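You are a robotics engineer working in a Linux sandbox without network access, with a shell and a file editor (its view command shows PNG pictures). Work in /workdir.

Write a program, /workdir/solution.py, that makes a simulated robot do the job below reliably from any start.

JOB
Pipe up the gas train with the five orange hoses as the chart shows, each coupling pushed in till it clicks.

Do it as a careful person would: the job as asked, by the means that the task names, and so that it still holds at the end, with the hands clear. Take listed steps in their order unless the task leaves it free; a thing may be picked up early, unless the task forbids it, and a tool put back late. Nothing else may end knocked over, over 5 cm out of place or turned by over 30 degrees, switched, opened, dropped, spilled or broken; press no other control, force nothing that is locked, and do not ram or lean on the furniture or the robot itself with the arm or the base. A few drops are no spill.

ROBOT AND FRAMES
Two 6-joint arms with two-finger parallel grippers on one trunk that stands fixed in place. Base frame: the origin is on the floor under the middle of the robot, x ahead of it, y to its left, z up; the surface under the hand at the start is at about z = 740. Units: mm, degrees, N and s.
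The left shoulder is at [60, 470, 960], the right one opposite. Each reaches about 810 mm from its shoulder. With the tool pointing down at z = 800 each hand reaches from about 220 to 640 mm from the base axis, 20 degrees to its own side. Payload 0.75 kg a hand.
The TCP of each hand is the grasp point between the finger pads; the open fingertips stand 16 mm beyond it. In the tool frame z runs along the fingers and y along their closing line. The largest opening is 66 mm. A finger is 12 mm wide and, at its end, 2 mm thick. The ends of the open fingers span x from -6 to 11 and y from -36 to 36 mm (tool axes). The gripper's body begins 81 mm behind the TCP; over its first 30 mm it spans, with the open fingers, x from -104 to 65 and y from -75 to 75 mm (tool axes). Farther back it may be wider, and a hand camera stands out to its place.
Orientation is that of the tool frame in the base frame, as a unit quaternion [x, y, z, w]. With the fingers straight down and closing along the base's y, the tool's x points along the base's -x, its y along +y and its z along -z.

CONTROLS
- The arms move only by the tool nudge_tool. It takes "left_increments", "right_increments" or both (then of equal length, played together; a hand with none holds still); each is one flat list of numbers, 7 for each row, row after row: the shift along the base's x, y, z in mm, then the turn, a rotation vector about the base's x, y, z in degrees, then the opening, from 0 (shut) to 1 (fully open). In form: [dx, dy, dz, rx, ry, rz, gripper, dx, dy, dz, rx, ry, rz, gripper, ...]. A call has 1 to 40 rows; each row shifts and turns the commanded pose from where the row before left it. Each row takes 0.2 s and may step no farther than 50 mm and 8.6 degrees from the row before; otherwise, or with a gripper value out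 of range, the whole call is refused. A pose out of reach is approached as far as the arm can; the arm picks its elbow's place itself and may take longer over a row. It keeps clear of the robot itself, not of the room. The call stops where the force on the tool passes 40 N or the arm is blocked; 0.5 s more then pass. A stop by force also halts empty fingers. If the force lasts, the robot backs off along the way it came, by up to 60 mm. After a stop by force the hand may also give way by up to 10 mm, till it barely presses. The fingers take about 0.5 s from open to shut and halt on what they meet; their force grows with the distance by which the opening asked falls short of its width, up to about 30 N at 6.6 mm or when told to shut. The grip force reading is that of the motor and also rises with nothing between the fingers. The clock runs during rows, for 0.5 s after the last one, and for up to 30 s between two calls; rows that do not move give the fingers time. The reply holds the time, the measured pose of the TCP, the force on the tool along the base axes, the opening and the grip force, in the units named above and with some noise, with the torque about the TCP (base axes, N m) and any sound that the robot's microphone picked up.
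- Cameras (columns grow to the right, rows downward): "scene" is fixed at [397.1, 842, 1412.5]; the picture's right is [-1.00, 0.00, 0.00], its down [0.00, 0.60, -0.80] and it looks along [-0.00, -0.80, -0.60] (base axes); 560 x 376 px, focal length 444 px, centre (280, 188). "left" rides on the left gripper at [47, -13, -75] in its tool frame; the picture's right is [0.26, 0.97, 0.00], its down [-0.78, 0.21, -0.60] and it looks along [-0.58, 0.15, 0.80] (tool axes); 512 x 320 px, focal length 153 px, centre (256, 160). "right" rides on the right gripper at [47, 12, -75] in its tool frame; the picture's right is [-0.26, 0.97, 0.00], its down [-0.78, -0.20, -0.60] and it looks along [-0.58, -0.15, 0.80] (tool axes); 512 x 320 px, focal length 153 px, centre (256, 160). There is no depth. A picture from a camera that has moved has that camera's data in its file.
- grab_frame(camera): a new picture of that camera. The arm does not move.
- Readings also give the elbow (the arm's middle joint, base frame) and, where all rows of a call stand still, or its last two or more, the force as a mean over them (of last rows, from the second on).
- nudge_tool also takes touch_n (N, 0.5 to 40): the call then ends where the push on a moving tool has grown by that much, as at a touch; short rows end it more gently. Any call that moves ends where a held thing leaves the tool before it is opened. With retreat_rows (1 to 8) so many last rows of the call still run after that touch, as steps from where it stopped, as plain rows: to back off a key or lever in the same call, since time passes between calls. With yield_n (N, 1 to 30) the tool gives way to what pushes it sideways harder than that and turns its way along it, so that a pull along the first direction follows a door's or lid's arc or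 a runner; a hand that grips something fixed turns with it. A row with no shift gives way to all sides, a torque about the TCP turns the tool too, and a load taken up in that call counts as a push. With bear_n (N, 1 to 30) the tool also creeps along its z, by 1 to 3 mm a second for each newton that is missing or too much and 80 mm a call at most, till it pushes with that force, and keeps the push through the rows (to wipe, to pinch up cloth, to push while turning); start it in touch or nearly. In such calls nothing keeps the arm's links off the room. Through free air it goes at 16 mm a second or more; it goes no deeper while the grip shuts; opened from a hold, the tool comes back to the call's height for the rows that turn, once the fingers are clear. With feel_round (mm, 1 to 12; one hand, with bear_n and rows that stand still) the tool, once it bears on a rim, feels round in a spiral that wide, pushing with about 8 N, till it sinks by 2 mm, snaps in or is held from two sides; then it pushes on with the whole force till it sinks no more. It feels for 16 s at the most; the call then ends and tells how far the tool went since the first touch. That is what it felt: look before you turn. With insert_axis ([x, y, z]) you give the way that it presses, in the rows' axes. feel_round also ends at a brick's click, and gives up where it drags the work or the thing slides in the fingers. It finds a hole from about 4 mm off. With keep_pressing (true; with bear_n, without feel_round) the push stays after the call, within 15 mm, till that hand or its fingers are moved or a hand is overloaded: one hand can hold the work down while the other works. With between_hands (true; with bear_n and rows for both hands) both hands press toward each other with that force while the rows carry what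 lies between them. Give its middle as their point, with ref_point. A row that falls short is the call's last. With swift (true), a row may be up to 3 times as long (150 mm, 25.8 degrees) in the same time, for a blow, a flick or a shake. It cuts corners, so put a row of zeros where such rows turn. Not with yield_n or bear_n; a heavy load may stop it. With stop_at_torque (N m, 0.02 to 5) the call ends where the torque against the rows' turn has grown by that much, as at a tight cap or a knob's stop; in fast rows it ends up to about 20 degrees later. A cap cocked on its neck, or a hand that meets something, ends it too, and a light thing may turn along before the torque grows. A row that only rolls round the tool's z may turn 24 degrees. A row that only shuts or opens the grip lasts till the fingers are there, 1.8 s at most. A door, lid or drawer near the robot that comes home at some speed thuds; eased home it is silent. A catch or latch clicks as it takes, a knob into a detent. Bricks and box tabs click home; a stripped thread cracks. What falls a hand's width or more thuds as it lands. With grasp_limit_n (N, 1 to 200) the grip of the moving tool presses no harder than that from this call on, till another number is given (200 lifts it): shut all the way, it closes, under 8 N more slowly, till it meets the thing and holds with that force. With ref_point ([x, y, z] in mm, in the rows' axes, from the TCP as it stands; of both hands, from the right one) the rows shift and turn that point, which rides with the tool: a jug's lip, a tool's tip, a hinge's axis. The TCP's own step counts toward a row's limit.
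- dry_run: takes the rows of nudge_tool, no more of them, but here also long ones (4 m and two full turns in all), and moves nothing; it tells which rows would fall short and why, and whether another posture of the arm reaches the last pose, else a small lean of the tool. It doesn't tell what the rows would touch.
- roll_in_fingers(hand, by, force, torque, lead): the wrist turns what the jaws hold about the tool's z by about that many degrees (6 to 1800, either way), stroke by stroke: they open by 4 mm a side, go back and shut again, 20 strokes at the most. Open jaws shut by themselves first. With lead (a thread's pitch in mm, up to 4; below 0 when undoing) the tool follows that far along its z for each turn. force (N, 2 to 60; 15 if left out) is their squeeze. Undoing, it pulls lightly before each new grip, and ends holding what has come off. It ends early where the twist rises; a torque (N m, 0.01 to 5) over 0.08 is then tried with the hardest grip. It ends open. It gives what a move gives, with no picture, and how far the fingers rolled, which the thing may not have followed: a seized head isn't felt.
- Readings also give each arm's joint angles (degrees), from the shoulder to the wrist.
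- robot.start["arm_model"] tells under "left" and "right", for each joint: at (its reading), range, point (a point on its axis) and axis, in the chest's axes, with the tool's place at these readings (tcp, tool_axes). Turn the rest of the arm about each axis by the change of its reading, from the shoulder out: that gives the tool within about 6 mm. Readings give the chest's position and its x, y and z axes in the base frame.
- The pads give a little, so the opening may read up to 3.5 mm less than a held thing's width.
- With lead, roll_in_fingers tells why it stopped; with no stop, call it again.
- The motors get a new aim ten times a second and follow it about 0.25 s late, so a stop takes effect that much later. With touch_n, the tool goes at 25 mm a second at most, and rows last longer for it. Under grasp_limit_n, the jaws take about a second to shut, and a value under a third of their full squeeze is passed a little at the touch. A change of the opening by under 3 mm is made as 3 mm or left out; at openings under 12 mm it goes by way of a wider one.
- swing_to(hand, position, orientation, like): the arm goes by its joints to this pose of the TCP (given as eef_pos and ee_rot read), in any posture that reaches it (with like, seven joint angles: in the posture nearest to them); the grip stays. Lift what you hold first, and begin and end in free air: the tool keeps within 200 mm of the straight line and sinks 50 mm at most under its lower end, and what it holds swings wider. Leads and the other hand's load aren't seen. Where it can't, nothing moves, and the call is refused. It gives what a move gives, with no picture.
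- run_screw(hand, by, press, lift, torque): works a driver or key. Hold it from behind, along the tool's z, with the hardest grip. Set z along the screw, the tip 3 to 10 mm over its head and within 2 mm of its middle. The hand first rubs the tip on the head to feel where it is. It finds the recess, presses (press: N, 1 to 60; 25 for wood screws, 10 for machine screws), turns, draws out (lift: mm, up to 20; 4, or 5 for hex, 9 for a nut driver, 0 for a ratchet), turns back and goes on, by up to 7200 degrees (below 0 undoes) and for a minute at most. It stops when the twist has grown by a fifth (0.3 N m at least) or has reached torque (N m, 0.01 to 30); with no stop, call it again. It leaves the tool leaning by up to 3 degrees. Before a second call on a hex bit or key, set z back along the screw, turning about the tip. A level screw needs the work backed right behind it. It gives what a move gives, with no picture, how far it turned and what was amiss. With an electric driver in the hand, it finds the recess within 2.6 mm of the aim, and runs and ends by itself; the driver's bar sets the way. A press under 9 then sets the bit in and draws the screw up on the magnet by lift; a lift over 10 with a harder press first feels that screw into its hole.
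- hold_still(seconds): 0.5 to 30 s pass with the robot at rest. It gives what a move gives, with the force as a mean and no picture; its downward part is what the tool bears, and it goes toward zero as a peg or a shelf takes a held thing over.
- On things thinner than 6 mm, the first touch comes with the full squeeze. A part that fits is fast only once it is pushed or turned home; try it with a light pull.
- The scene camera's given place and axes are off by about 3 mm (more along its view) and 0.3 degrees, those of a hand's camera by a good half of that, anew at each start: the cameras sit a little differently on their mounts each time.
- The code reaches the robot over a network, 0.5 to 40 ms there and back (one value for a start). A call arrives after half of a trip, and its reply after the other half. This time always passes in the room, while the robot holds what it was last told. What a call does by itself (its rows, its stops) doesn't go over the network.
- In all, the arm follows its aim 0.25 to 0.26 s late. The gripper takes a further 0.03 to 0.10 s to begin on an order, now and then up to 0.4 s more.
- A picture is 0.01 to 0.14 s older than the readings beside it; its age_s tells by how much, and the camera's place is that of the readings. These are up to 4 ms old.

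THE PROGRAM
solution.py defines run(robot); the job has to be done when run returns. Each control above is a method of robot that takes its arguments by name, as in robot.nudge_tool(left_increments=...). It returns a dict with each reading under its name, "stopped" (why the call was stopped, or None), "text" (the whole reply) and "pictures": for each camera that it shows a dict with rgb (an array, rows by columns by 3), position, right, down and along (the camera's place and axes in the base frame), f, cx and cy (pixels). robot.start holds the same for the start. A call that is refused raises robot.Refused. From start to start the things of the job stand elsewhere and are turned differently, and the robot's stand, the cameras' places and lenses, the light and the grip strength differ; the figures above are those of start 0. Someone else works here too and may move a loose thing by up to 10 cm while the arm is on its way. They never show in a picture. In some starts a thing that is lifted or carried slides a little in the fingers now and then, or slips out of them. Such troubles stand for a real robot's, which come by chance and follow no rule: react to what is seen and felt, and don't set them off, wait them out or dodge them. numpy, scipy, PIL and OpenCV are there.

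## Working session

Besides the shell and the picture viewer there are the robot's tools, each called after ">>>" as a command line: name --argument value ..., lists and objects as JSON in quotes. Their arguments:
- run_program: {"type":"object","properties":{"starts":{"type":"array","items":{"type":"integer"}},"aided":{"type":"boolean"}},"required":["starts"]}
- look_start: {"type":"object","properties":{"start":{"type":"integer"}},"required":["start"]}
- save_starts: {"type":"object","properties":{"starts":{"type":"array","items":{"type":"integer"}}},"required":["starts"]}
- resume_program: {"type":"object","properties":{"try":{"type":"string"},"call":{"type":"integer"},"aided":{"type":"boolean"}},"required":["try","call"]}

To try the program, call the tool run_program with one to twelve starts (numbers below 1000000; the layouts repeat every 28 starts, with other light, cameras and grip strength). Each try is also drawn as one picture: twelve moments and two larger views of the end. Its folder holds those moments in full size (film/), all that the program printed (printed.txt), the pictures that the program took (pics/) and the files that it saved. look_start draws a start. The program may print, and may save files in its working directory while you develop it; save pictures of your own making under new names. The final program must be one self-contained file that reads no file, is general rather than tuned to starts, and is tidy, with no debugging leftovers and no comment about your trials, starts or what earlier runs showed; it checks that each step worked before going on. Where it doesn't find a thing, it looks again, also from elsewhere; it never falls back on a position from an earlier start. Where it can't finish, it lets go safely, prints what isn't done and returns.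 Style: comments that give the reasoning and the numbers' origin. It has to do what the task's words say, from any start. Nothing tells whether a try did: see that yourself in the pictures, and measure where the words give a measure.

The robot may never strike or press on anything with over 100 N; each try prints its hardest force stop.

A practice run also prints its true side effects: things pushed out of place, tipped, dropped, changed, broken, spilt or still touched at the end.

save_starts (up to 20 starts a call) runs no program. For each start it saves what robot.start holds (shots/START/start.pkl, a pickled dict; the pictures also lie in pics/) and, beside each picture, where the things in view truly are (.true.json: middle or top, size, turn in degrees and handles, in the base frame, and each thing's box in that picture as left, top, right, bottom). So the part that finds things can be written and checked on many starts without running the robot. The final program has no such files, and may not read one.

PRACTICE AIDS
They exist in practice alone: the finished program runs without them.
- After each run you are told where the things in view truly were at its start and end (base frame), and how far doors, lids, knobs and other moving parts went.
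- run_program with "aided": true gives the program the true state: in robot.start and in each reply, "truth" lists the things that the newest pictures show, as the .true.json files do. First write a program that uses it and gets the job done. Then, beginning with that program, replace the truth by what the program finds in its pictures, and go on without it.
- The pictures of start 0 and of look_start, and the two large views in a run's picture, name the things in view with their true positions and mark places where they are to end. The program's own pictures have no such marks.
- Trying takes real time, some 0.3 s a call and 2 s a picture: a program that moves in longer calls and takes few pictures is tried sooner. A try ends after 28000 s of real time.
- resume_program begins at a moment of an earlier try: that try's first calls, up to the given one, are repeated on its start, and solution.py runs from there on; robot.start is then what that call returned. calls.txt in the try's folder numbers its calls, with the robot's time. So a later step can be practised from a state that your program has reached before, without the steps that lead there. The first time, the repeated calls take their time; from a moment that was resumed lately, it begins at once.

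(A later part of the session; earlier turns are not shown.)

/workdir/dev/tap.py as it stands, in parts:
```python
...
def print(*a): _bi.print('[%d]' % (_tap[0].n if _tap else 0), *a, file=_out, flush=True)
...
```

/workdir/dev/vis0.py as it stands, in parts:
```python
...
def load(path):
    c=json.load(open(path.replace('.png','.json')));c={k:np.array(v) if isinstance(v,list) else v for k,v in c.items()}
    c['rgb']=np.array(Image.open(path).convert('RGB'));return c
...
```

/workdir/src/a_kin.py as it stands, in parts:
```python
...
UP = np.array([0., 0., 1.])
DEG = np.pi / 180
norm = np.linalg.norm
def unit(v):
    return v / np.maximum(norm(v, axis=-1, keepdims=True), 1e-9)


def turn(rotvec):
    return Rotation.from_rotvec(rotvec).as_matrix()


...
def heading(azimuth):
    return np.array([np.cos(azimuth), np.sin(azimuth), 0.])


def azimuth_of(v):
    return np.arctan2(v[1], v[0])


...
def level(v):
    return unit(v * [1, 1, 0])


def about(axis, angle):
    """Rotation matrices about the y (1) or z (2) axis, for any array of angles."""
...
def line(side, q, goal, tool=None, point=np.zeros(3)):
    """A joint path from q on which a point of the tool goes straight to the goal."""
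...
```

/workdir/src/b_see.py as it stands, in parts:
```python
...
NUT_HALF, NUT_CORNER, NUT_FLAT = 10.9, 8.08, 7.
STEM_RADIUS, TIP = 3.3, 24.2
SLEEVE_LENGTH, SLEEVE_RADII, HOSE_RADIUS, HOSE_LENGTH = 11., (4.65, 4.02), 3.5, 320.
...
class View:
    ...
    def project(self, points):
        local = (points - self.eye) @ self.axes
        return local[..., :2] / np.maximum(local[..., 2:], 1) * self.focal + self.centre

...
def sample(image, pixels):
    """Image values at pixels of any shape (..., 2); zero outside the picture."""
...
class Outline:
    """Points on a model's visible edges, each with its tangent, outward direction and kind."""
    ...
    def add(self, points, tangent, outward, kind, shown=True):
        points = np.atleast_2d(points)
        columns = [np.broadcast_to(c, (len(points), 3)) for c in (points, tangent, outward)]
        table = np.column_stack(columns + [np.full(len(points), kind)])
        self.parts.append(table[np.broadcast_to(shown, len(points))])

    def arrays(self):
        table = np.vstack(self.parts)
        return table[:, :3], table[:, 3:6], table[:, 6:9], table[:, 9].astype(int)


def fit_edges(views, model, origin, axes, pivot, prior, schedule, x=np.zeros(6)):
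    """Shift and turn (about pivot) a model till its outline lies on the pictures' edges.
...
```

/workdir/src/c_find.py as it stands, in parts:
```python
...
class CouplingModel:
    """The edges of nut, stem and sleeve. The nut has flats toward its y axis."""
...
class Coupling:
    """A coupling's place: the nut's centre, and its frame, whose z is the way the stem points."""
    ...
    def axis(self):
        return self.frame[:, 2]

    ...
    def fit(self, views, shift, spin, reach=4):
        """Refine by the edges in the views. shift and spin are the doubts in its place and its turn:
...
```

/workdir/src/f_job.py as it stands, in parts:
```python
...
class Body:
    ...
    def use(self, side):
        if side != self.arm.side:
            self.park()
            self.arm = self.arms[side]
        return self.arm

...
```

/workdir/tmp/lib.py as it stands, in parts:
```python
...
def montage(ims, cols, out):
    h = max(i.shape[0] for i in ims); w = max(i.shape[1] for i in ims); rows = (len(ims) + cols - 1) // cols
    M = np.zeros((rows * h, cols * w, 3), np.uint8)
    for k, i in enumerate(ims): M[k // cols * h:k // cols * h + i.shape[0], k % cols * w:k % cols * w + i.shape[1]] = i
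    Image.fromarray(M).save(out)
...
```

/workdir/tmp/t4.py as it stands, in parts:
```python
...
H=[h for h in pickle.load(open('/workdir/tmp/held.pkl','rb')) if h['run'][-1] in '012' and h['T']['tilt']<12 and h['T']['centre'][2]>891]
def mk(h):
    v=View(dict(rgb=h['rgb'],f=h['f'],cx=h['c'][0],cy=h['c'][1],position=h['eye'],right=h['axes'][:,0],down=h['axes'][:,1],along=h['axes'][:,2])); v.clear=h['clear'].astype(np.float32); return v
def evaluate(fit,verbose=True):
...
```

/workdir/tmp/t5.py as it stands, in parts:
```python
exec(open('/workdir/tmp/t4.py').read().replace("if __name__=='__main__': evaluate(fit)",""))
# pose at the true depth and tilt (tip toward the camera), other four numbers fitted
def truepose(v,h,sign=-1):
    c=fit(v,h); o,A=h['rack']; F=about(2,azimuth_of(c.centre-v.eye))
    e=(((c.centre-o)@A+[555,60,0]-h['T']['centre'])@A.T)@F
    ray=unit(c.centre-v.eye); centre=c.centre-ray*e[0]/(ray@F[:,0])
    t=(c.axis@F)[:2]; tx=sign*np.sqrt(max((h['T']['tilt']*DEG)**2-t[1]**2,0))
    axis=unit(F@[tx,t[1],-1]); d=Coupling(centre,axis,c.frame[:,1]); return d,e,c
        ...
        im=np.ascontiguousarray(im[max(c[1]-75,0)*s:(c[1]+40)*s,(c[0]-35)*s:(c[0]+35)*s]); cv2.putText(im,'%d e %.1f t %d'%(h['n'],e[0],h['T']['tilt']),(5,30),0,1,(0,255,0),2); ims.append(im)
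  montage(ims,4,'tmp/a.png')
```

```bash
cd /workdir; cat runs/021_start0/out.txt | cut -c1-200
```

```text
[282] ('start', [553.0, 210.0, 883.0], 6, [859.0, 908.0], 12.8)
[282] az 0.29064440691542215
[284]    down 4 stir 9 [ 0.2 -0.2 -0. ] [-6.  -0.   2.9]  ('', [553.0, 210.0, 883.0], 5, [859.0, 907.0], 12.8)
[286]    down 4 stir 12 [ 0.7 -0.4  0.2] [-7.7  0.4  0.6]  ('', [554.0, 210.0, 883.0], 4, [859.0, 907.0], 12.5)
[288]    down 4 stir 15 [ 1.8 -0.4  0.1] [-8.4 -0.  -0.4]  ('', [555.0, 210.0, 884.0], 1, [860.0, 907.0], 12.5)
[290]    down 4 stir 18 [ 3.  -0.2  0.4] [-10.9   0.5  -0.7]  ('', [556.0, 210.0, 884.0], 2, [860.0, 907.0], 12.5)
[292]    down 4 stir 21 [ 4.4 -0.7  0.2] [-13.5   0.9  -1. ]  ('', [557.0, 210.0, 884.0], 6, [859.0, 908.0], 12.5)
[294]    down 4 stir 24 [ 5.6 -1.   0.2] [-17.7   1.1  -2.6]  ('', [558.0, 210.0, 884.0], 9, [859.0, 909.0], 12.5)
[296]    down 8 stir 15 [ 5.8 -0.9  0.1] [-12.5   1.1   8.2]  ('', [558.0, 210.0, 884.0], 9, [859.0, 909.0], 12.5)
[298]    down 8 stir 20 [ 6. -1.  0.] [-18.5   2.    7.9]  ('', [558.0, 210.0, 884.0], 9, [859.0, 909.0], 12.5)
[300]    down 8 stir 5 [ 5.9 -0.8  0. ] [-5.5  0.3 11. ]  ('', [558.0, 210.0, 884.0], 10, [859.0, 909.0], 12.5)
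[302]    down 12 stir 10 [ 6.  -0.7  0. ] [-7.3  0.8 14. ]  ('', [558.0, 210.0, 884.0], 10, [859.0, 909.0], 12.5)
[304]    down 12 stir 0 [ 5.8 -0.2 -0.3] [ 1.8 -0.2 17.1]  ('', [558.0, 210.0, 884.0], 9, [859.0, 909.0], 12.5)
[306]    down 15 stir 10 [ 6.  -0.3 -0.4] [-6.2  0.2 18.6]  ('', [558.0, 210.0, 884.0], 9, [859.0, 909.0], 12.5)
[308]    down 15 stir 0 [ 4.8  0.7 -2. ] [ 1.7  0.1 20.4]  ('', [557.0, 211.0, 883.0], 7, [858.0, 907.0], 12.5)
[313] ('end', [557.0, 210.0, 883.0], 5, [858.0, 907.0], 23.5)
```

```bash
cd /workdir; awk -F'[][]' '$2>=530 && $2<=558' runs/019_start0/out.txt | grep -vE "refind|true pick|found| held" | cut -c1-160; python - <<'E'
import pickle
L=pickle.load(open('/workdir/runs/019_start0/log.pkl','rb'))
for l in L:
    if 'call' in l and 535<=l['n']<=556 and 'heard' in l['r'].get('text',''): print(l['n'],[r for r in l['r']['text'].splitlines() if 'heard' in r])
E
grep -hE "true sunk|snap|behind|SEATED" runs/019_start[123]/out.txt | cut -c1-130
```

```text
[532]    sight True [  0.7 157.    3.2] miss [0.6 0.2 8.9] tilt [-0.5 -0.2] fk-seen [-0.3 -1.  -0.1]
[534]    sight True [  0.7 157.    5. ] miss [0.3 0.1 3.5] tilt [0.  0.1] fk-seen [-0.2 -0.8  0.1]
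[538]    spot [1. 0.] poised [1.2 0.3 3.4] landed [ 2.1 -0.1 -3.8] [-0.2 -0.1  4.9]
[539]    sink 0 [ 3.2 -0.8 -5.6] [-5.2  2.6  9.5]
[540]    sink 4 [ 2.5 -0.8 -8.3] [-5.6  3.2  8. ]
[541]       true sunk [557.0, -248.0, 883.0] seen-true [-10.7 -11.9   0.6] tilt true 5 seen 0
[542]    push 5 [-0.4 -0.1 -0.3] [ 1.2  0.4 10.9] 
[543]    push 8 [-0.4 -0.1 -0.5] [ 0.1  0.6 15.7] 
[544]    push 10 [-0.3 -0.2 -0.7] [-1.5  1.  18.5] 
[545]    push 12 [-0.3 -0.3 -0.8] [-0.6  1.  22. ] 
[546]    push 14 [-0.6 -0.3 -1.1] [-0.5  1.3 24.1] 
[547]    push 16 [-0.4 -0.4 -1.5] [ 0.4  0.8 27.4] 
[554]    behind -0.32 12.5
[558] SEATED FLASK OUT False [ 0.8 -0.2  0.7]
548 ['heard: snap']
[66]       true sunk [553.0, 139.0, 883.0] seen-true [-5.2  5.8 -2. ] tilt true 5 seen 0
[71]    push 15 [-1.9 -0.8 -8. ] [ 0.1 -0.7 26.5] heard: snap
[76] SEATED TRAP IN True [ 0.6 -0.2  0.5]
[230]       true sunk [557.0, 348.0, 882.0] seen-true [-10.    3.9  -1.2] tilt true 5 seen 0
[236]    push 18 [-2.4 -0.2 -9.1] [ 1.8 -0.  26.2] heard: snap
[241] SEATED NITROGEN OUT True [ 0.6 -0.3  0.5]
[280]       true sunk [556.0, -21.0, 883.0] seen-true [-6.8  8.  -4. ] tilt true 6 seen 0
[285]    push 15 [ -2.5   0.5 -10.3] [ 1.1  0.6 23.3] heard: snap
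[290] SEATED DRYER OUT True [0.5 0.8 0.5]
[423]       true sunk [556.0, -205.0, 884.0] seen-true [-2.6  7.6 -4.7] tilt true 2 seen 0
[436]    behind 4.36 7.8
[439]    push 13 [-2.3 -0.  -5.5] [-0.   0.  22.6] heard: snap
[444] SEATED FLASK IN True [ 0.5 -0.8  0.8]
[633]       true sunk [556.0, 209.0, 882.0] seen-true [-8.6  9.7 -1.9] tilt true 5 seen 0
[638]    push 15 [-2.2  0.2 -8.2] [ 1.7  1.8 21.7] heard: snap
[643] SEATED WASHER OUT True [0.5 0.5 0.6]
[714]       true sunk [557.0, 23.0, 885.0] seen-true [-6.6  9.9 -5.2] tilt true 5 seen 0
[722]    push 18 [ -2.7  -0.  -14.2] [-1.1 -0.2 -0.1] heard: snap
[727] SEATED DRYER IN True [ 0.5 -0.4  0.7]
[840]       true sunk [553.0, 95.0, 883.0] seen-true [-3.6  8.9 -3.2] tilt true 5 seen 0
[844]    push 13 [-2.4 -0.4 -8.6] [ 0.4  0.6 22. ] heard: snap
[849] SEATED TRAP OUT True [0.6 1.3 0.5]
[879]       true sunk [556.0, 254.0, 882.0] seen-true [-9.1  8.8 -2.1] tilt true 3 seen 0
[884]    push 15 [-1.7  0.3 -6.9] [ 3.  -0.3 23.2] heard: snap
[889] SEATED WASHER IN True [ 0.5 -0.3  0.7]
[1149]       true sunk [556.0, -111.0, 882.0] seen-true [-3.5  6.6 -2.7] tilt true 5 seen 0
[1156]    push 18 [-2.5  0.3 -7.7] [-3.3  0.7 -0.8] heard: snap
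[1161] SEATED BUBBLER IN True [ 0.5 -1.6  0.8]
[1196]       true sunk [556.0, -249.0, 883.0] seen-true [-1.6  7.3 -3.5] tilt true 4 seen 0
[1200]    push 13 [-1.4 -0.2 -6.5] [-0.3 -0.  21.4] heard: snap
[1205] SEATED FLASK OUT True [ 0.6 -0.9  0.7]
[212]       true sunk [556.0, 255.0, 882.0] seen-true [-0.2  8.   3. ] tilt true 5 seen 0
[217]    push 16 [-2.4  0.2 -8.9] [ 1.1 -3.2 24.1] heard: snap
[222] SEATED WASHER IN True [0.6 0.2 0. ]
[406]       true sunk [503.0, -262.0, 881.0] seen-true [-2.1 -2.3  0.6] tilt true 5 seen 0
[419]    behind 4.46 7.5
[421]    push 10 [ 0.5 -2.7 -5.4] [ 1.1 -0.7 18. ] heard: snap
[426] SEATED BUBBLER IN True [0.4 1.  0.6]
```

```bash
cd /workdir; cat > tmp/t7.py <<'E'
exec(open('/workdir/tmp/t5.py').read().split("if __name__")[0])
import matplotlib; matplotlib.use('Agg'); import matplotlib.pyplot as plt
# mean rectified appearance: sample the picture on the surface of the model at the true pose
fig,ax=plt.subplots(3,2,figsize=(18,13)); zs=np.arange(-30,30,.1); ys=np.arange(-11,11,.1)
for k,h in enumerate(H[::4]):
    v=mk(h); d,e,c0=truepose(v,h)
    F=about(2,azimuth_of(d.centre-v.eye)); 
    prior=np.zeros((6,6)); ray=unit(d.centre-v.eye); side=unit(np.cross(ray,d.axis)); up=np.cross(side,ray)
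    prior[:3,:3]=np.outer(side,side)+np.outer(up,up)+1e-4*np.eye(3); prior[3:,3:]=(np.outer(ray,ray)+np.outer(d.axis,d.axis))*(2*DEG)**2+1e-8*np.eye(3)
    x=fit_edges([v],CouplingModel(),d.centre,d.frame,d.centre,prior,[(3,.8),(2,.5)])[0]; d.centre=d.centre+x[:3]; d.frame=turn(x[3:])@d.frame
    toward=unit((v.eye-d.centre)-d.axis*((v.eye-d.centre)@d.axis))
    loc=toward@d.frame; a=azimuth_of(loc); r=NUT_FLAT/np.cos((a%(60*DEG))-30*DEG)
    g=v.image.mean(2)
    p=sample(g,v.project(d.centre+toward*r+np.outer(zs,d.axis))); ax[0,0].plot(zs,p/p[280:320].mean(),lw=.5)
    p=sample(g,v.project(d.centre+toward*2+np.outer(zs,d.axis))); ax[0,1].plot(zs,p/p[480:500].mean(),lw=.5)
    for A,z in ((ax[1,0],14),(ax[1,1],20)):
        p=sample(g,v.project(d.centre+z*d.axis+np.outer(ys,side))); A.plot(ys[1:]-.05,abs(np.diff(p)),lw=.5)
    for A,z in ((ax[2,0],-14),(ax[2,1],-19)):
        p=sample(v.image[...,0]-v.image[...,2],v.project(d.centre+z*d.axis+np.outer(ys,side))); A.plot(ys,p/p[100:120].mean(),lw=.5)
ax[0,0].set_xlim(-15,15);ax[0,0].set_ylim(0,2.5);ax[0,1].set_xlim(18,29);ax[0,1].set_ylim(0,3)
for A in ax[1:].ravel(): A.set_xlim(-7,7)
for A in ax.ravel(): A.grid()
plt.tight_layout();plt.savefig('tmp/a.png',dpi=80)
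E
python tmp/t7.py
```

```text
Traceback (most recent call last):
  File "/workdir/tmp/t7.py", line 1, in <module>
    exec(open('/workdir/tmp/t5.py').read().split("if __name__")[0])
    ~~~~^^^^^^^^^^^^^^^^^^^^^^^^^^^^^^^^^^^^^^^^^^^^^^^^^^^^^^^^^^^
  File "<string>", line 1
    exec(open('/workdir/tmp/t4.py').read().replace("
                                                   ^
SyntaxError: unterminated string literal (detected at line 1)
```

View /workdir/tmp/a.png

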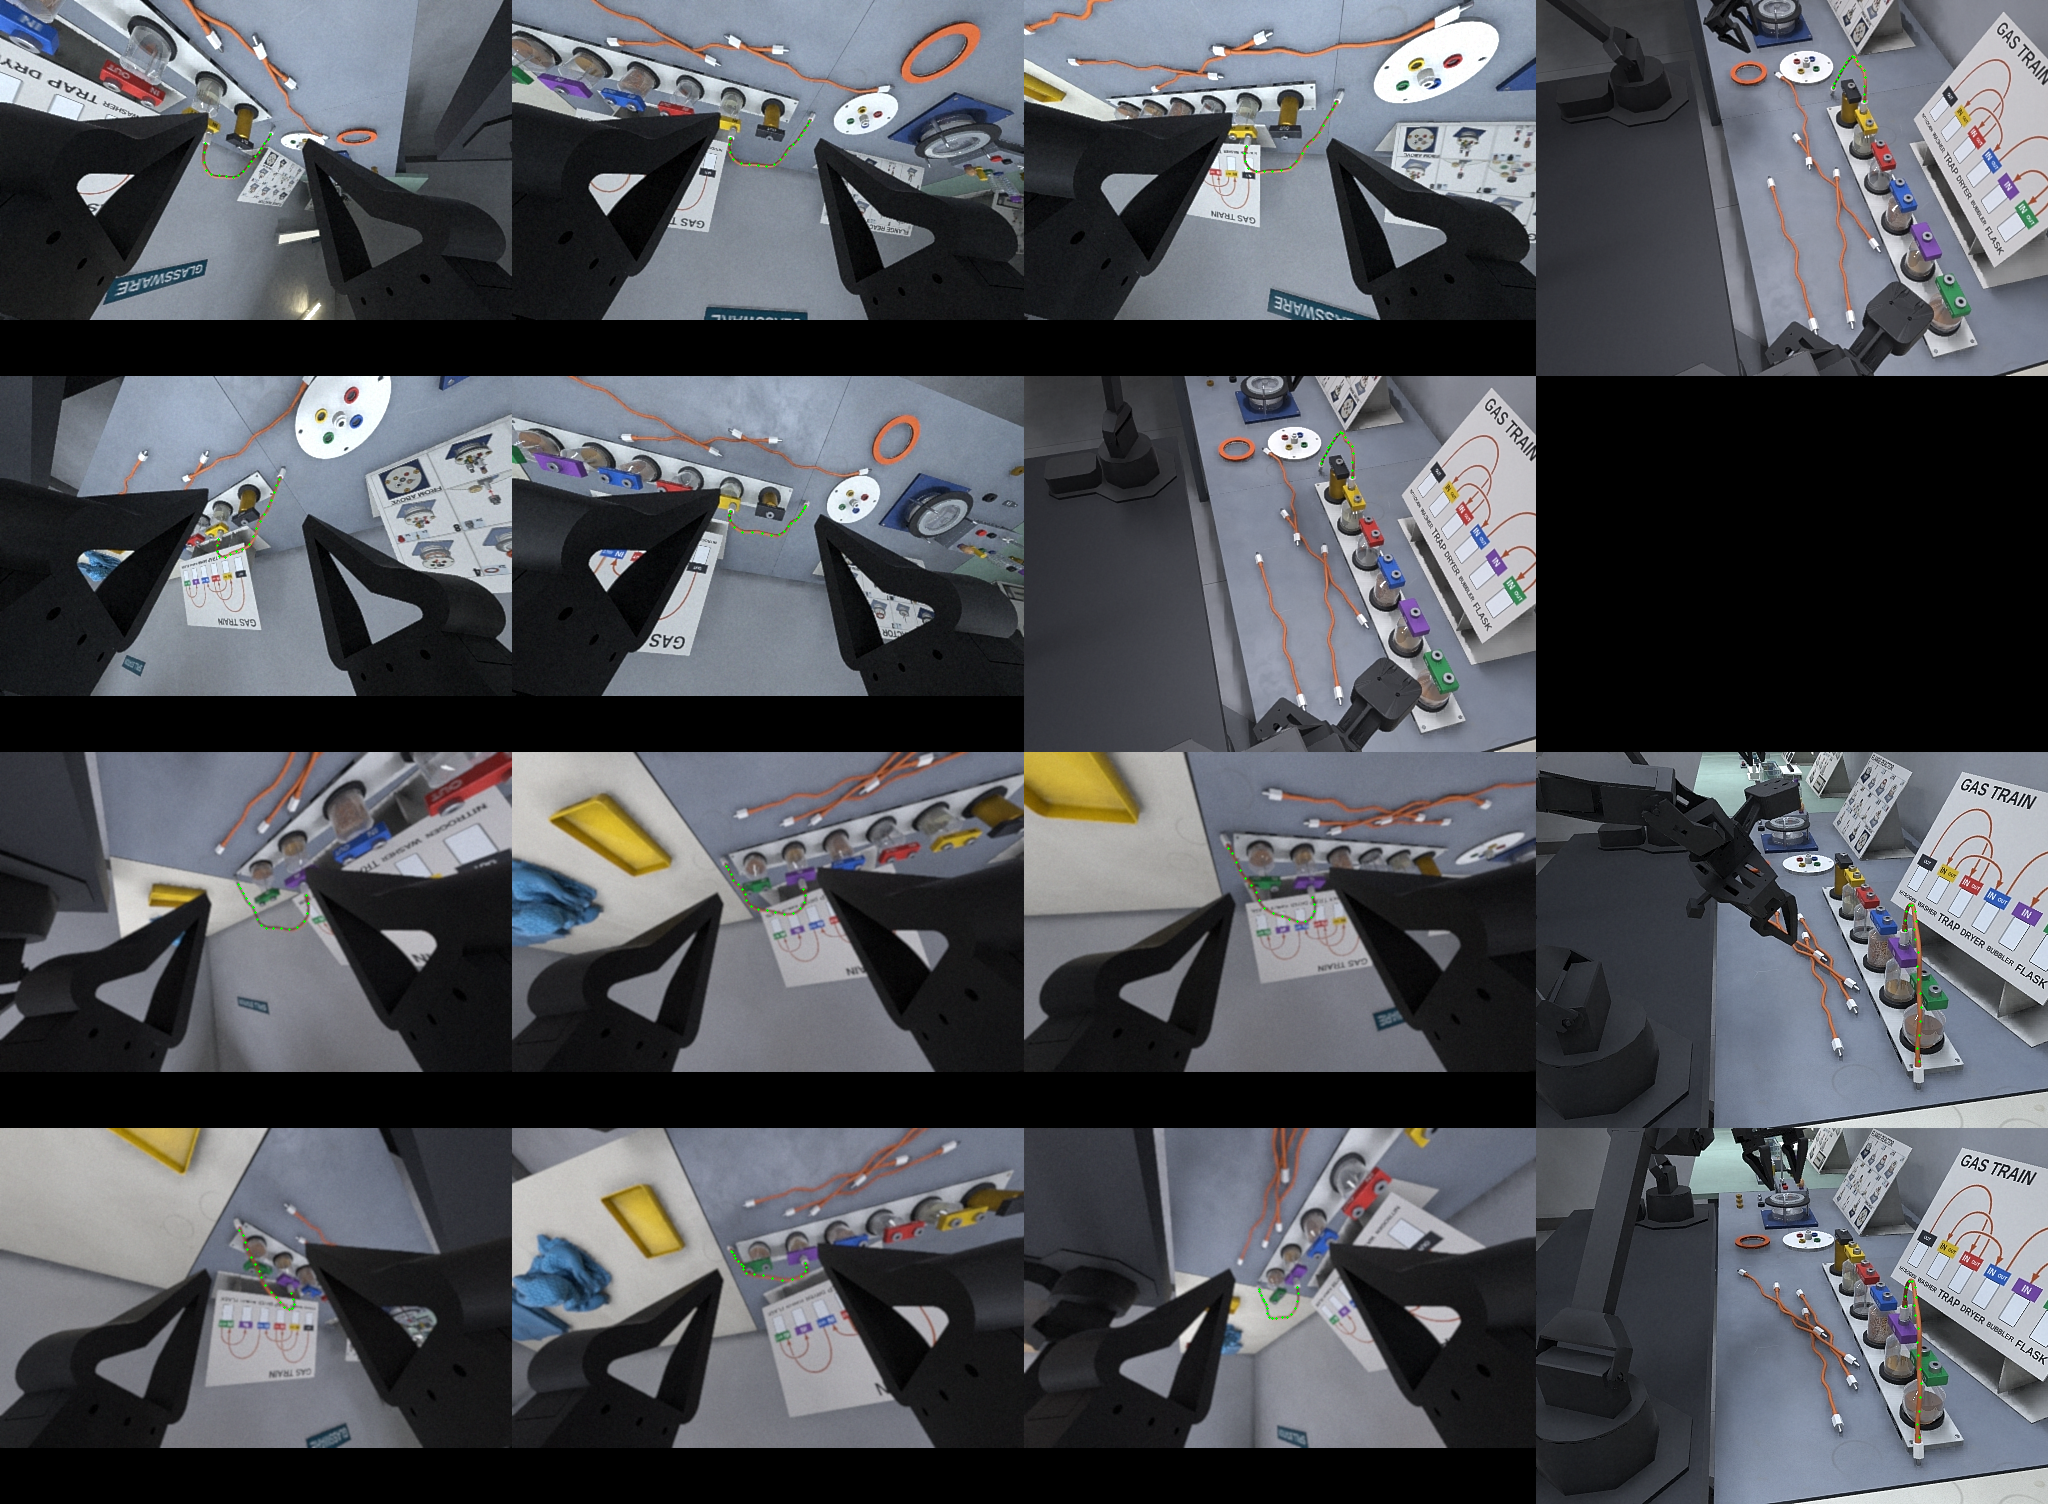

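```bash
cd /workdir; python - <<'E'
a=open('tmp/t4.py').read().replace("if __name__=='__main__': evaluate(fit)","")
b=open('tmp/t5.py').read().split('\n',1)[1].split("if __name__")[0]
open('tmp/hl.py','w').write(a+b)
s=open('tmp/t7.py').read().split('\n',1)[1]
open('tmp/t7.py','w').write("exec(open('/workdir/tmp/hl.py').read())\n"+s)
E
rm tmp/a.png; python tmp/t7.py; ls -la tmp/a.png
```

```text
Traceback (most recent call last):
  File "/workdir/tmp/t7.py", line 2, in <module>
    import matplotlib; matplotlib.use('Agg'); import matplotlib.pyplot as plt
    ^^^^^^^^^^^^^^^^^
ModuleNotFoundError: No module named 'matplotlib'
ls: cannot access 'tmp/a.png': No such file or directory
```

```bash
cd /workdir; cat >> tmp/hl.py <<'E'
class Plot:
    def __init__(s,x0,x1,y0,y1,w=700,h=300):
        s.b=(x0,x1,y0,y1);s.im=np.full((h,w,3),255,np.uint8);s.k=0
        for x in range(int(np.ceil(x0)),int(x1)+1):
            u=int((x-x0)/(x1-x0)*w);cv2.line(s.im,(u,0),(u,h),(220,220,220),1)
            if x%2==0: cv2.putText(s.im,str(x),(u-8,h-4),0,.4,(0,0,0),1)
    def plot(s,x,y,lw=0):
        x0,x1,y0,y1=s.b;h,w=s.im.shape[:2];s.k+=1
        P=np.c_[(x-x0)/(x1-x0)*w,h-(y-y0)/(y1-y0)*h]
        cv2.polylines(s.im,[np.clip(P*8,-30000,30000).astype(np.int32)],False,tuple(int(c) for c in np.random.default_rng(s.k).integers(0,200,3)),1,cv2.LINE_AA,3)
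E
python - <<'E'
s=open('/workdir/tmp/t7.py').read()
s=s.replace("import matplotlib; matplotlib.use('Agg'); import matplotlib.pyplot as plt\n","")
s=s.replace("fig,ax=plt.subplots(3,2,figsize=(18,13));","ax=np.array([[Plot(-15,15,0,2.5),Plot(18,29,0,3)],[Plot(-7,7,0,12),Plot(-7,7,0,12)],[Plot(-7,7,-.3,1.3),Plot(-7,7,-.3,1.3)]]);")
s=s[:s.index("ax[0,0].set_xlim")]+"montage([A.im for A in ax.ravel()],2,'tmp/a.png')\n"
open('/workdir/tmp/t7.py','w').write(s)
E
python tmp/t7.py; ls -la tmp/a.png
```

```text
-rw-r--r-- 1 agent agent 932531 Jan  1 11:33 tmp/a.png
```

View /workdir/tmp/a.png

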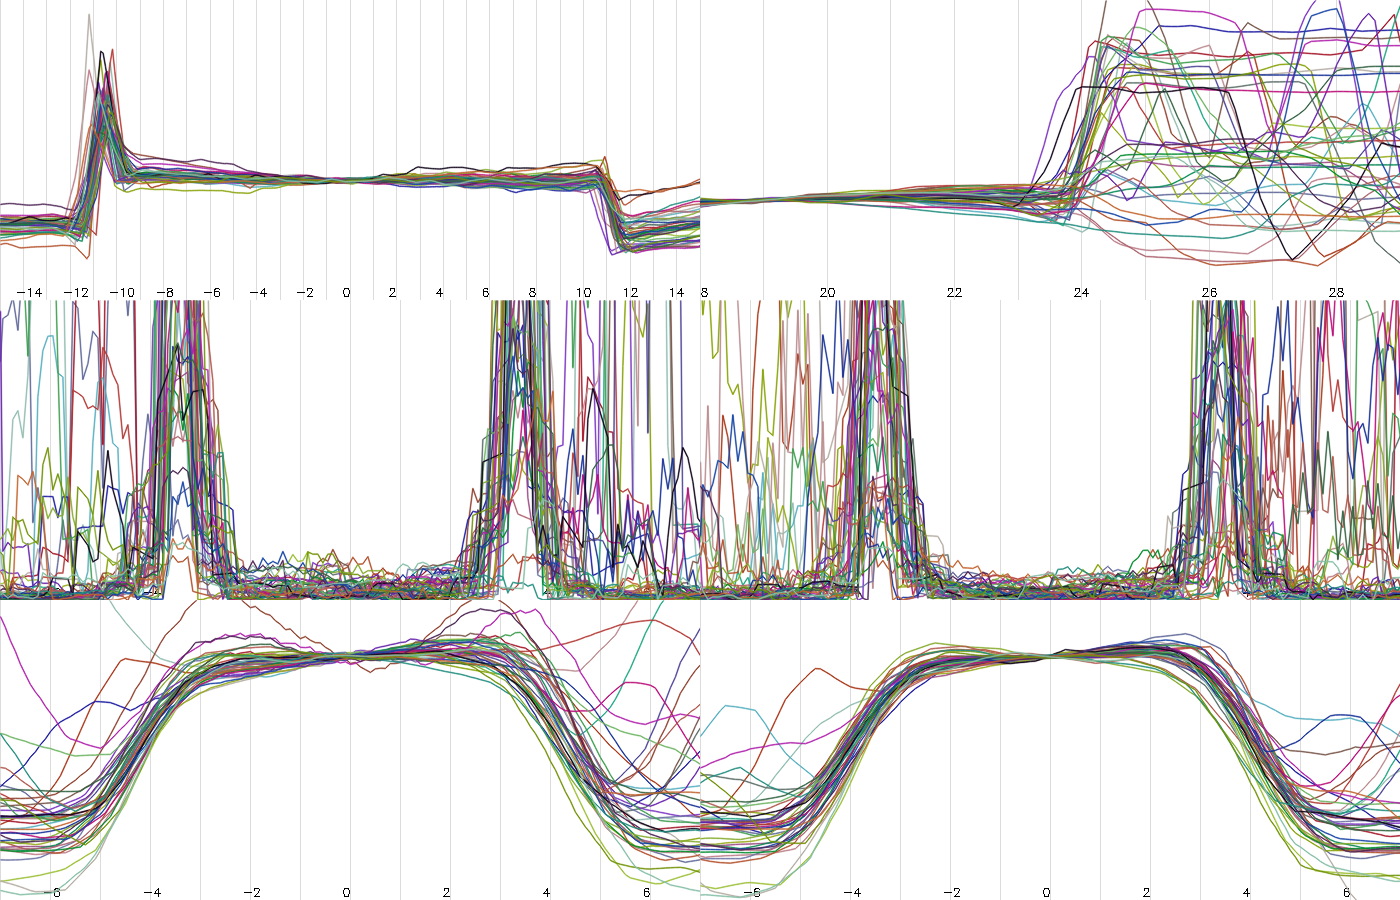

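```bash
cd /workdir; cat > tmp/t8.py <<'E'
exec(open('/workdir/tmp/hl.py').read())
P=dict(front=11.1,inner=10.2,outer=11.,tip=24.,stem=3.4,s0=4.6,s1=3.8,corner=8.08,tipr=2.4,g=1.)
class CouplingModel:
    PLAIN, SLEEVE, FACET, BEVEL, REAR = range(5)
    FAINT = .08
    def outline(self, eye, coarse):
        edges, toward = Outline(), level(eye)
        side, distance = np.cross(UP, toward), norm(eye[:2])
        shade = 6.5 * eye[2] / max(distance, 1)
        for s in (1, -1):
            out = s * side + toward * 4 / distance
            along = np.linspace(1.5, P['tip'] - NUT_HALF - 2.5, 6)
            edges.add(out * P['stem'] + np.outer(NUT_HALF + along, UP), UP, out, self.PLAIN, along > -shade)
            along = np.linspace(.12, .88, 5) * SLEEVE_LENGTH
            radii = np.interp(along, [0, SLEEVE_LENGTH], [P['s0'],P['s1']])
            edges.add(np.outer(radii, out) - np.outer(NUT_HALF + along, UP), UP, out, self.SLEEVE, along > shade)
        angles = np.linspace(-.6, .6, 5)
        rim = np.outer(np.cos(angles), toward) * np.sign(TIP - eye[2]) + np.outer(np.sin(angles), side)
        edges.add(rim * P['tipr'] + UP * P['tip'], np.cross(UP, rim), UP, self.PLAIN)
        corners = np.array([heading(k * 60 * DEG) for k in range(6)]) * P['corner']
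        middles = (corners + np.roll(corners, -1, 0)) / 2
        facing = ((eye - middles) * middles).sum(1) > .06 * norm(eye) * NUT_FLAT
        for k in range(6):
            inner = facing[k] and facing[k - 1]
            edges.add(corners[k] + np.outer(np.linspace(-.8, .8, 5) * NUT_HALF, UP), UP, unit(corners[k]),
                      self.FACET if inner else self.PLAIN, (facing[k] or facing[k - 1]) and not (inner and coarse))
            flat = corners[(k + 1) % 6] - corners[k]
            points = middles[k] + np.outer(P.get('pts',[-.28, 0, .28]), flat)
            free = abs(points @ side) > SLEEVE_RADII[0] + .5
            edges.add(points + UP * P['front'], unit(flat), UP, self.PLAIN, facing[k] | free & (eye[2] > NUT_HALF))
            edges.add(points - UP * P['inner'], unit(flat), -UP, self.BEVEL, facing[k] and not coarse)
            over = eye[2] < -NUT_HALF
            edges.add(points * .9 - UP * P['outer'], unit(flat), -UP, self.REAR, (free & (not facing[k])) if over else facing[k])
        return edges.arrays()
    def likely(self, view, kinds, line, brightening):
        orange = sample(view.orange, line)
        inside, outside, kinds = orange[:, :-8], orange[:, 8:], kinds[:, None]
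        return np.select([kinds == self.SLEEVE, kinds == self.BEVEL, kinds == self.REAR], [inside * (1 - outside), brightening > 0, brightening < 0], 1 - inside)
import io,contextlib
VS=[mk(h) for h in H]; C0=[fit(v,h) for v,h in zip(VS,H)]
def ev(spin=6,passes=2,verbose=False):
    R=[]
    for v,h,c0 in zip(VS,H,C0):
        c=Coupling(c0.centre,c0.axis,c0.frame[:,1])
        for _ in range(passes): c.score=c.fit([v],(3,3,3),np.array([spin,spin,8])*DEG,3)
        o,A=h['rack']; F=about(2,azimuth_of(c.centre-v.eye))
        e=(((c.centre-o)@A+[555,60,0]-h['T']['centre'])@A.T)@F; t=(c.axis@F)[:2]/DEG
        tt=np.sqrt(max(h['T']['tilt']**2-t[1]**2,0)); 
        R.append([e[0],e[2],abs(t[0])-tt,t[0],tt,c.score])
        if verbose: print(h['run'],h['n'],np.round(R[-1],1))
    R=np.array(R); return R
if __name__=='__main__':
    R=ev(verbose=False); print(R.mean(0),R.std(0)); print(np.c_[R[:,0],R[:,3],R[:,4]][::4].round(1).tolist())
E
time python tmp/t8.py
```

```text
[-0.12  0.36 -1.24 -2.11  3.58  0.76] [0.56 0.35 1.6  1.94 2.05 0.05]
[[-0.4, -4.0, 4.0], [-1.0, -0.5, 2.0], [-0.2, -0.3, 4.0], [-0.3, 0.4, 1.0], [-0.8, 0.5, 0.4], [0.8, 0.1, 0.0], [-0.4, -6.1, 2.0], [0.7, -5.1, 8.0], [0.2, 0.1, 0.8], [-0.4, -2.6, 3.0], [0.5, -4.6, 9.0], [0.1, -0.6, 3.0], [-0.7, -1.2, 1.9], [-0.3, -0.6, 4.0], [-0.4, -0.7, 4.0], [0.5, -5.3, 7.0], [-0.5, -0.6, 3.0], [-0.7, -0.3, 2.0], [0.2, -3.3, 5.0], [0.1, 0.5, 1.9], [-0.5, -2.0, 5.0], [-0.2, -1.7, 2.0], [-0.5, -2.3, 2.9], [0.0, -1.8, 5.0], [-0.1, -1.4, 4.0], [-0.4, -5.0, 5.0], [-0.7, -5.0, 6.0], [0.7, -3.7, 4.0], [0.2, -0.6, 0.7], [0.4, -5.7, 6.8], [0.1, 0.2, 5.0], [0.7, -5.5, 7.0], [0.3, -0.4, 0.0], [-0.4, 1.3, 2.0], [0.3, -2.0, 4.0], [-0.4, -6.6, 8.0], [0.4, -2.5, 0.9], [0.2, 0.3, 2.0], [-0.2, -3.2, 2.0], [0.8, -4.3, 5.0], [-0.5, -4.7, 6.0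]]
real	0m6.962s
user	0m5.963s
sys	0m1.188s
```

```bash
cd /workdir; cat > tmp/t9.py <<'E'
exec(open('/workdir/tmp/t8.py').read().split("if __name__=='__main__':\n")[0])
def rep(tag,**kw):
    R=ev(**kw); big=R[:,4]>=3; e=R[big,3]+R[big,4]; sm=R[:,4]<=1
    print(tag,'depth %.2f+-%.2f z %.2f | tilt err (big, assuming -) %.1f+-%.1f | small %.1f+-%.1f'%(R[:,0].mean(),R[:,0].std(),R[:,1].mean(),e.mean(),e.std(),R[sm,3].mean(),R[sm,3].std())); return R
R=rep('wide',spin=30,passes=4)
for h,r in list(zip(H,R))[::3]: print(h['run'][2:],h['n'],r[[0,3,4]].round(1),end=' | ')
print()
for k,vals in dict(s1=(3.6,4.0),s0=(4.4,4.8),stem=(3.3,3.5),tip=(23.7,24.3),front=(10.9,11.3),inner=(10.,10.4),outer=(10.8,11.2),corner=(7.9,8.25)).items():
    old=P[k]
    for x in vals: P[k]=x; rep('%s=%s'%(k,x),spin=30,passes=3)
    P[k]=old
E
time python tmp/t9.py
```

```text
wide depth -0.12+-0.56 z 0.36 | tilt err (big, assuming -) 2.4+-1.8 | small -0.7+-1.0
5_start0 43 [-0.4 -4.   4. ] | 5_start0 52 [-0.1 -2.7  4. ] | 5_start0 94 [-0.1 -1.4  2. ] | 5_start0 155 [-0.6 -0.6  4. ] | 5_start0 259 [-0.1 -0.   1. ] | 5_start0 320 [-0.7 -1.4  3. ] | 5_start0 409 [-0.6 -0.3  2. ] | 5_start1 49 [-1.  -0.5  2. ] | 5_start1 96 [-0.4 -6.1  2. ] | 5_start1 151 [ 0.3 -2.   6. ] | 5_start1 347 [-0.1 -2.   1.9] | 5_start2 40 [-0.1 -3.5  2. ] | 5_start2 95 [-0.4 -2.6  3. ] | 5_start2 140 [-0.4 -1.6  6. ] | 9_start0 42 [-0.2 -1.9  3.9] | 9_start0 99 [-0.8 -1.5  2. ] | 9_start0 138 [-0.7 -1.2  1.9] | 9_start0 195 [-0.5 -1.1  4. ] | 9_start0 235 [-0.2 -0.9  5. ] | 9_start0 336 [-0.5 -3.7  4. ] | 9_start0 376 [ 0.5 -5.4  7. ] | 9_start0 479 [-1.  -1.6  3. ] | 9_start0 530 [-1.2 -1.8  2. ] | 9_start0 581 [-0.4 -3.9  5. ] | 9_start0 615 [ 0.2 -3.3  5. ] | 9_start0 656 [ 0.2 -0.6  2. ] | 9_start0 723 [-0.2 -0.8  3.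 ] | 9_start0 787 [ 0.6 -3.6  7. ] | 9_start0 855 [-0.2 -1.7  2. ] | 9_start0 898 [-1. -2.  3.] | 9_start0 999 [-0.4 -1.9  4. ] | 9_start0 1034 [ 0.2 -3.   6. ] | 9_start0 1077 [-0.1 -1.4  4. ] | 9_start1 43 [0.2 4.2 3. ] | 9_start1 123 [-1.3 -1.3  2. ] | 9_start1 165 [-1.1 -5.   3. ] | 9_start1 265 [ 0.7 -3.6  4. ] | 9_start1 313 [-0.5 -0.1  0.7] | 9_start1 354 [ 0.5 -2.   2.3] | 9_start1 392 [-0.2 -1.6  3. ] | 9_start1 481 [-0.   0.7  5. ] | 9_start1 523 [ 0.5 -2.   3. ] | 9_start1 620 [ 0.1 -3.5  3. ] | 9_start1 661 [ 0.4 -2.6  2. ] | 9_start1 700 [-0.4  1.3  2. ] | 9_start1 751 [ 0.4 -3.9  4. ] | 9_start1 791 [-1.1 -2.7  8. ] | 9_start1 831 [ 0.3 -6.4  8. ] | 9_start1 873 [ 0.5 -1.3  0.9] | 9_start1 1016 [ 0.4 -5.9  7. ] | 9_start1 1121 [ 0.1 -2.2  4. ] | 9_start1 1186 [ 0.5 -1.8  0. ] | 9_start2 49 [ 0.8 -4.3  5. ] | 9_start2 128 [ 1.  -2.7  4. ] | 9_start2 195 [-0.2 -2.7  3. ] | 
s1=3.6 depth -0.24+-0.59 z 0.38 | tilt err (big, assuming -) 2.7+-2.0 | small -0.3+-1.0
s1=4.0 depth 0.01+-0.56 z 0.34 | tilt err (big, assuming -) 2.2+-1.8 | small -1.1+-1.1
s0=4.4 depth -0.23+-0.59 z 0.38 | tilt err (big, assuming -) 2.6+-1.9 | small -0.3+-1.0
s0=4.8 depth -0.01+-0.54 z 0.34 | tilt err (big, assuming -) 2.2+-1.8 | small -1.1+-1.1
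stem=3.3 depth -0.18+-0.56 z 0.36 | tilt err (big, assuming -) 2.3+-1.8 | small -0.7+-1.1
stem=3.5 depth -0.06+-0.57 z 0.36 | tilt err (big, assuming -) 2.5+-1.9 | small -0.7+-1.1
tip=23.7 depth -0.42+-0.53 z 0.25 | tilt err (big, assuming -) 1.8+-2.0 | small -2.0+-1.0
tip=24.3 depth 0.12+-0.70 z 0.49 | tilt err (big, assuming -) 3.5+-2.0 | small 0.7+-1.1
front=10.9 depth -0.55+-0.65 z 0.37 | tilt err (big, assuming -) 3.3+-1.9 | small 0.4+-1.2
front=11.3 depth 0.26+-0.53 z 0.36 | tilt err (big, assuming -) 1.9+-2.1 | small -1.7+-1.0
inner=10.0 depth -0.44+-0.54 z 0.43 | tilt err (big, assuming -) 2.6+-1.8 | small -0.8+-1.1
inner=10.4 depth 0.20+-0.62 z 0.29 | tilt err (big, assuming -) 2.3+-1.9 | small -0.6+-1.2
outer=10.8 depth -0.34+-0.63 z 0.41 | tilt err (big, assuming -) 2.5+-1.9 | small -0.5+-1.2
outer=11.2 depth 0.13+-0.53 z 0.31 | tilt err (big, assuming -) 2.3+-1.8 | small -0.9+-1.0
corner=7.9 depth -0.45+-0.57 z 0.39 | tilt err (big, assuming -) 2.6+-1.8 | small -0.2+-1.2
corner=8.25 depth 0.15+-0.59 z 0.34 | tilt err (big, assuming -) 2.4+-2.0 | small -1.0+-1.2
real	0m29.462s
user	0m28.351s
sys	0m1.144s
```

```bash
cd /workdir; cat > tmp/t9.py <<'E'
exec(open('/workdir/tmp/t8.py').read().split("if __name__=='__main__':\n")[0])
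keys=['s1','s0','stem','tip','front','inner','outer','corner','tipr']
def res(): 
    R=ev(spin=30,passes=4); sign=np.where(R[:,3]>2.5,1,-1); return np.c_[R[:,0],R[:,3]-sign*R[:,4],R[:,1]],R
for it in range(2):
    r0,R=res(); print(it,{k:round(P[k],2) for k in keys},r0.mean(0),r0.std(0),'gain',np.polyfit(R[:,4],R[:,3],1))
    J=[]
    for k in keys:
        P[k]+=.15;a=res()[0];P[k]-=.3;b=res()[0];P[k]+=.15;J.append(np.clip((a-b)/.3,-8,8))
    W=np.array([1/.5,1/1.5,1/.5]);A=np.array([(j*W).ravel() for j in J]).T;y=(r0*W).ravel()
    d=-np.linalg.solve(A.T@A/8+np.diag([1/.15**2]*8+[1/.6**2]),A.T@y/8)
    for k,x in zip(keys,d): P[k]+=x
r0,R=res(); print({k:round(P[k],2) for k in keys},r0.mean(0),r0.std(0),'gain',np.polyfit(R[:,4],R[:,3],1))
el=np.array([np.arcsin(unit(v.eye-c.centre)[2])/DEG for v,c in zip(VS,C0)]); print('vs elev',np.polyfit(el,r0[:,1],1))
tipe=r0[:,0]+24*r0[:,1]*DEG; print('tip err',tipe.mean(),tipe.std())
E
time python tmp/t9.py
```

```text
0 {'s1': 3.8, 's0': 4.6, 'stem': 3.4, 'tip': 24.0, 'front': 11.1, 'inner': 10.2, 'outer': 11.0, 'corner': 8.08, 'tipr': 2.4} [-0.12  1.37  0.36] [0.56 1.62 0.35] gain [-0.53 -0.21]
1 {'s1': np.float64(3.87), 's0': np.float64(4.74), 'stem': np.float64(3.24), 'tip': np.float64(23.81), 'front': np.float64(11.1), 'inner': np.float64(10.27), 'outer': np.float64(11.14), 'corner': np.float64(8.06), 'tipr': np.float64(2.66)} [-0.02  0.56  0.23] [0.51 1.67 0.35] gain [-0.54 -0.99]
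{'s1': np.float64(3.96), 's0': np.float64(4.82), 'stem': np.float64(3.16), 'tip': np.float64(23.77), 'front': np.float64(11.03), 'inner': np.float64(10.31), 'outer': np.float64(11.26), 'corner': np.float64(8.0), 'tipr': np.float64(2.8)} [-0.01  0.61  0.18] [0.49 1.57 0.35] gain [-0.6  -0.72]
vs elev [-0.1   0.55]
tip err 0.23986812419850678 0.7790251176867939
real	1m28.279s
user	1m24.613s
sys	0m1.384s
```

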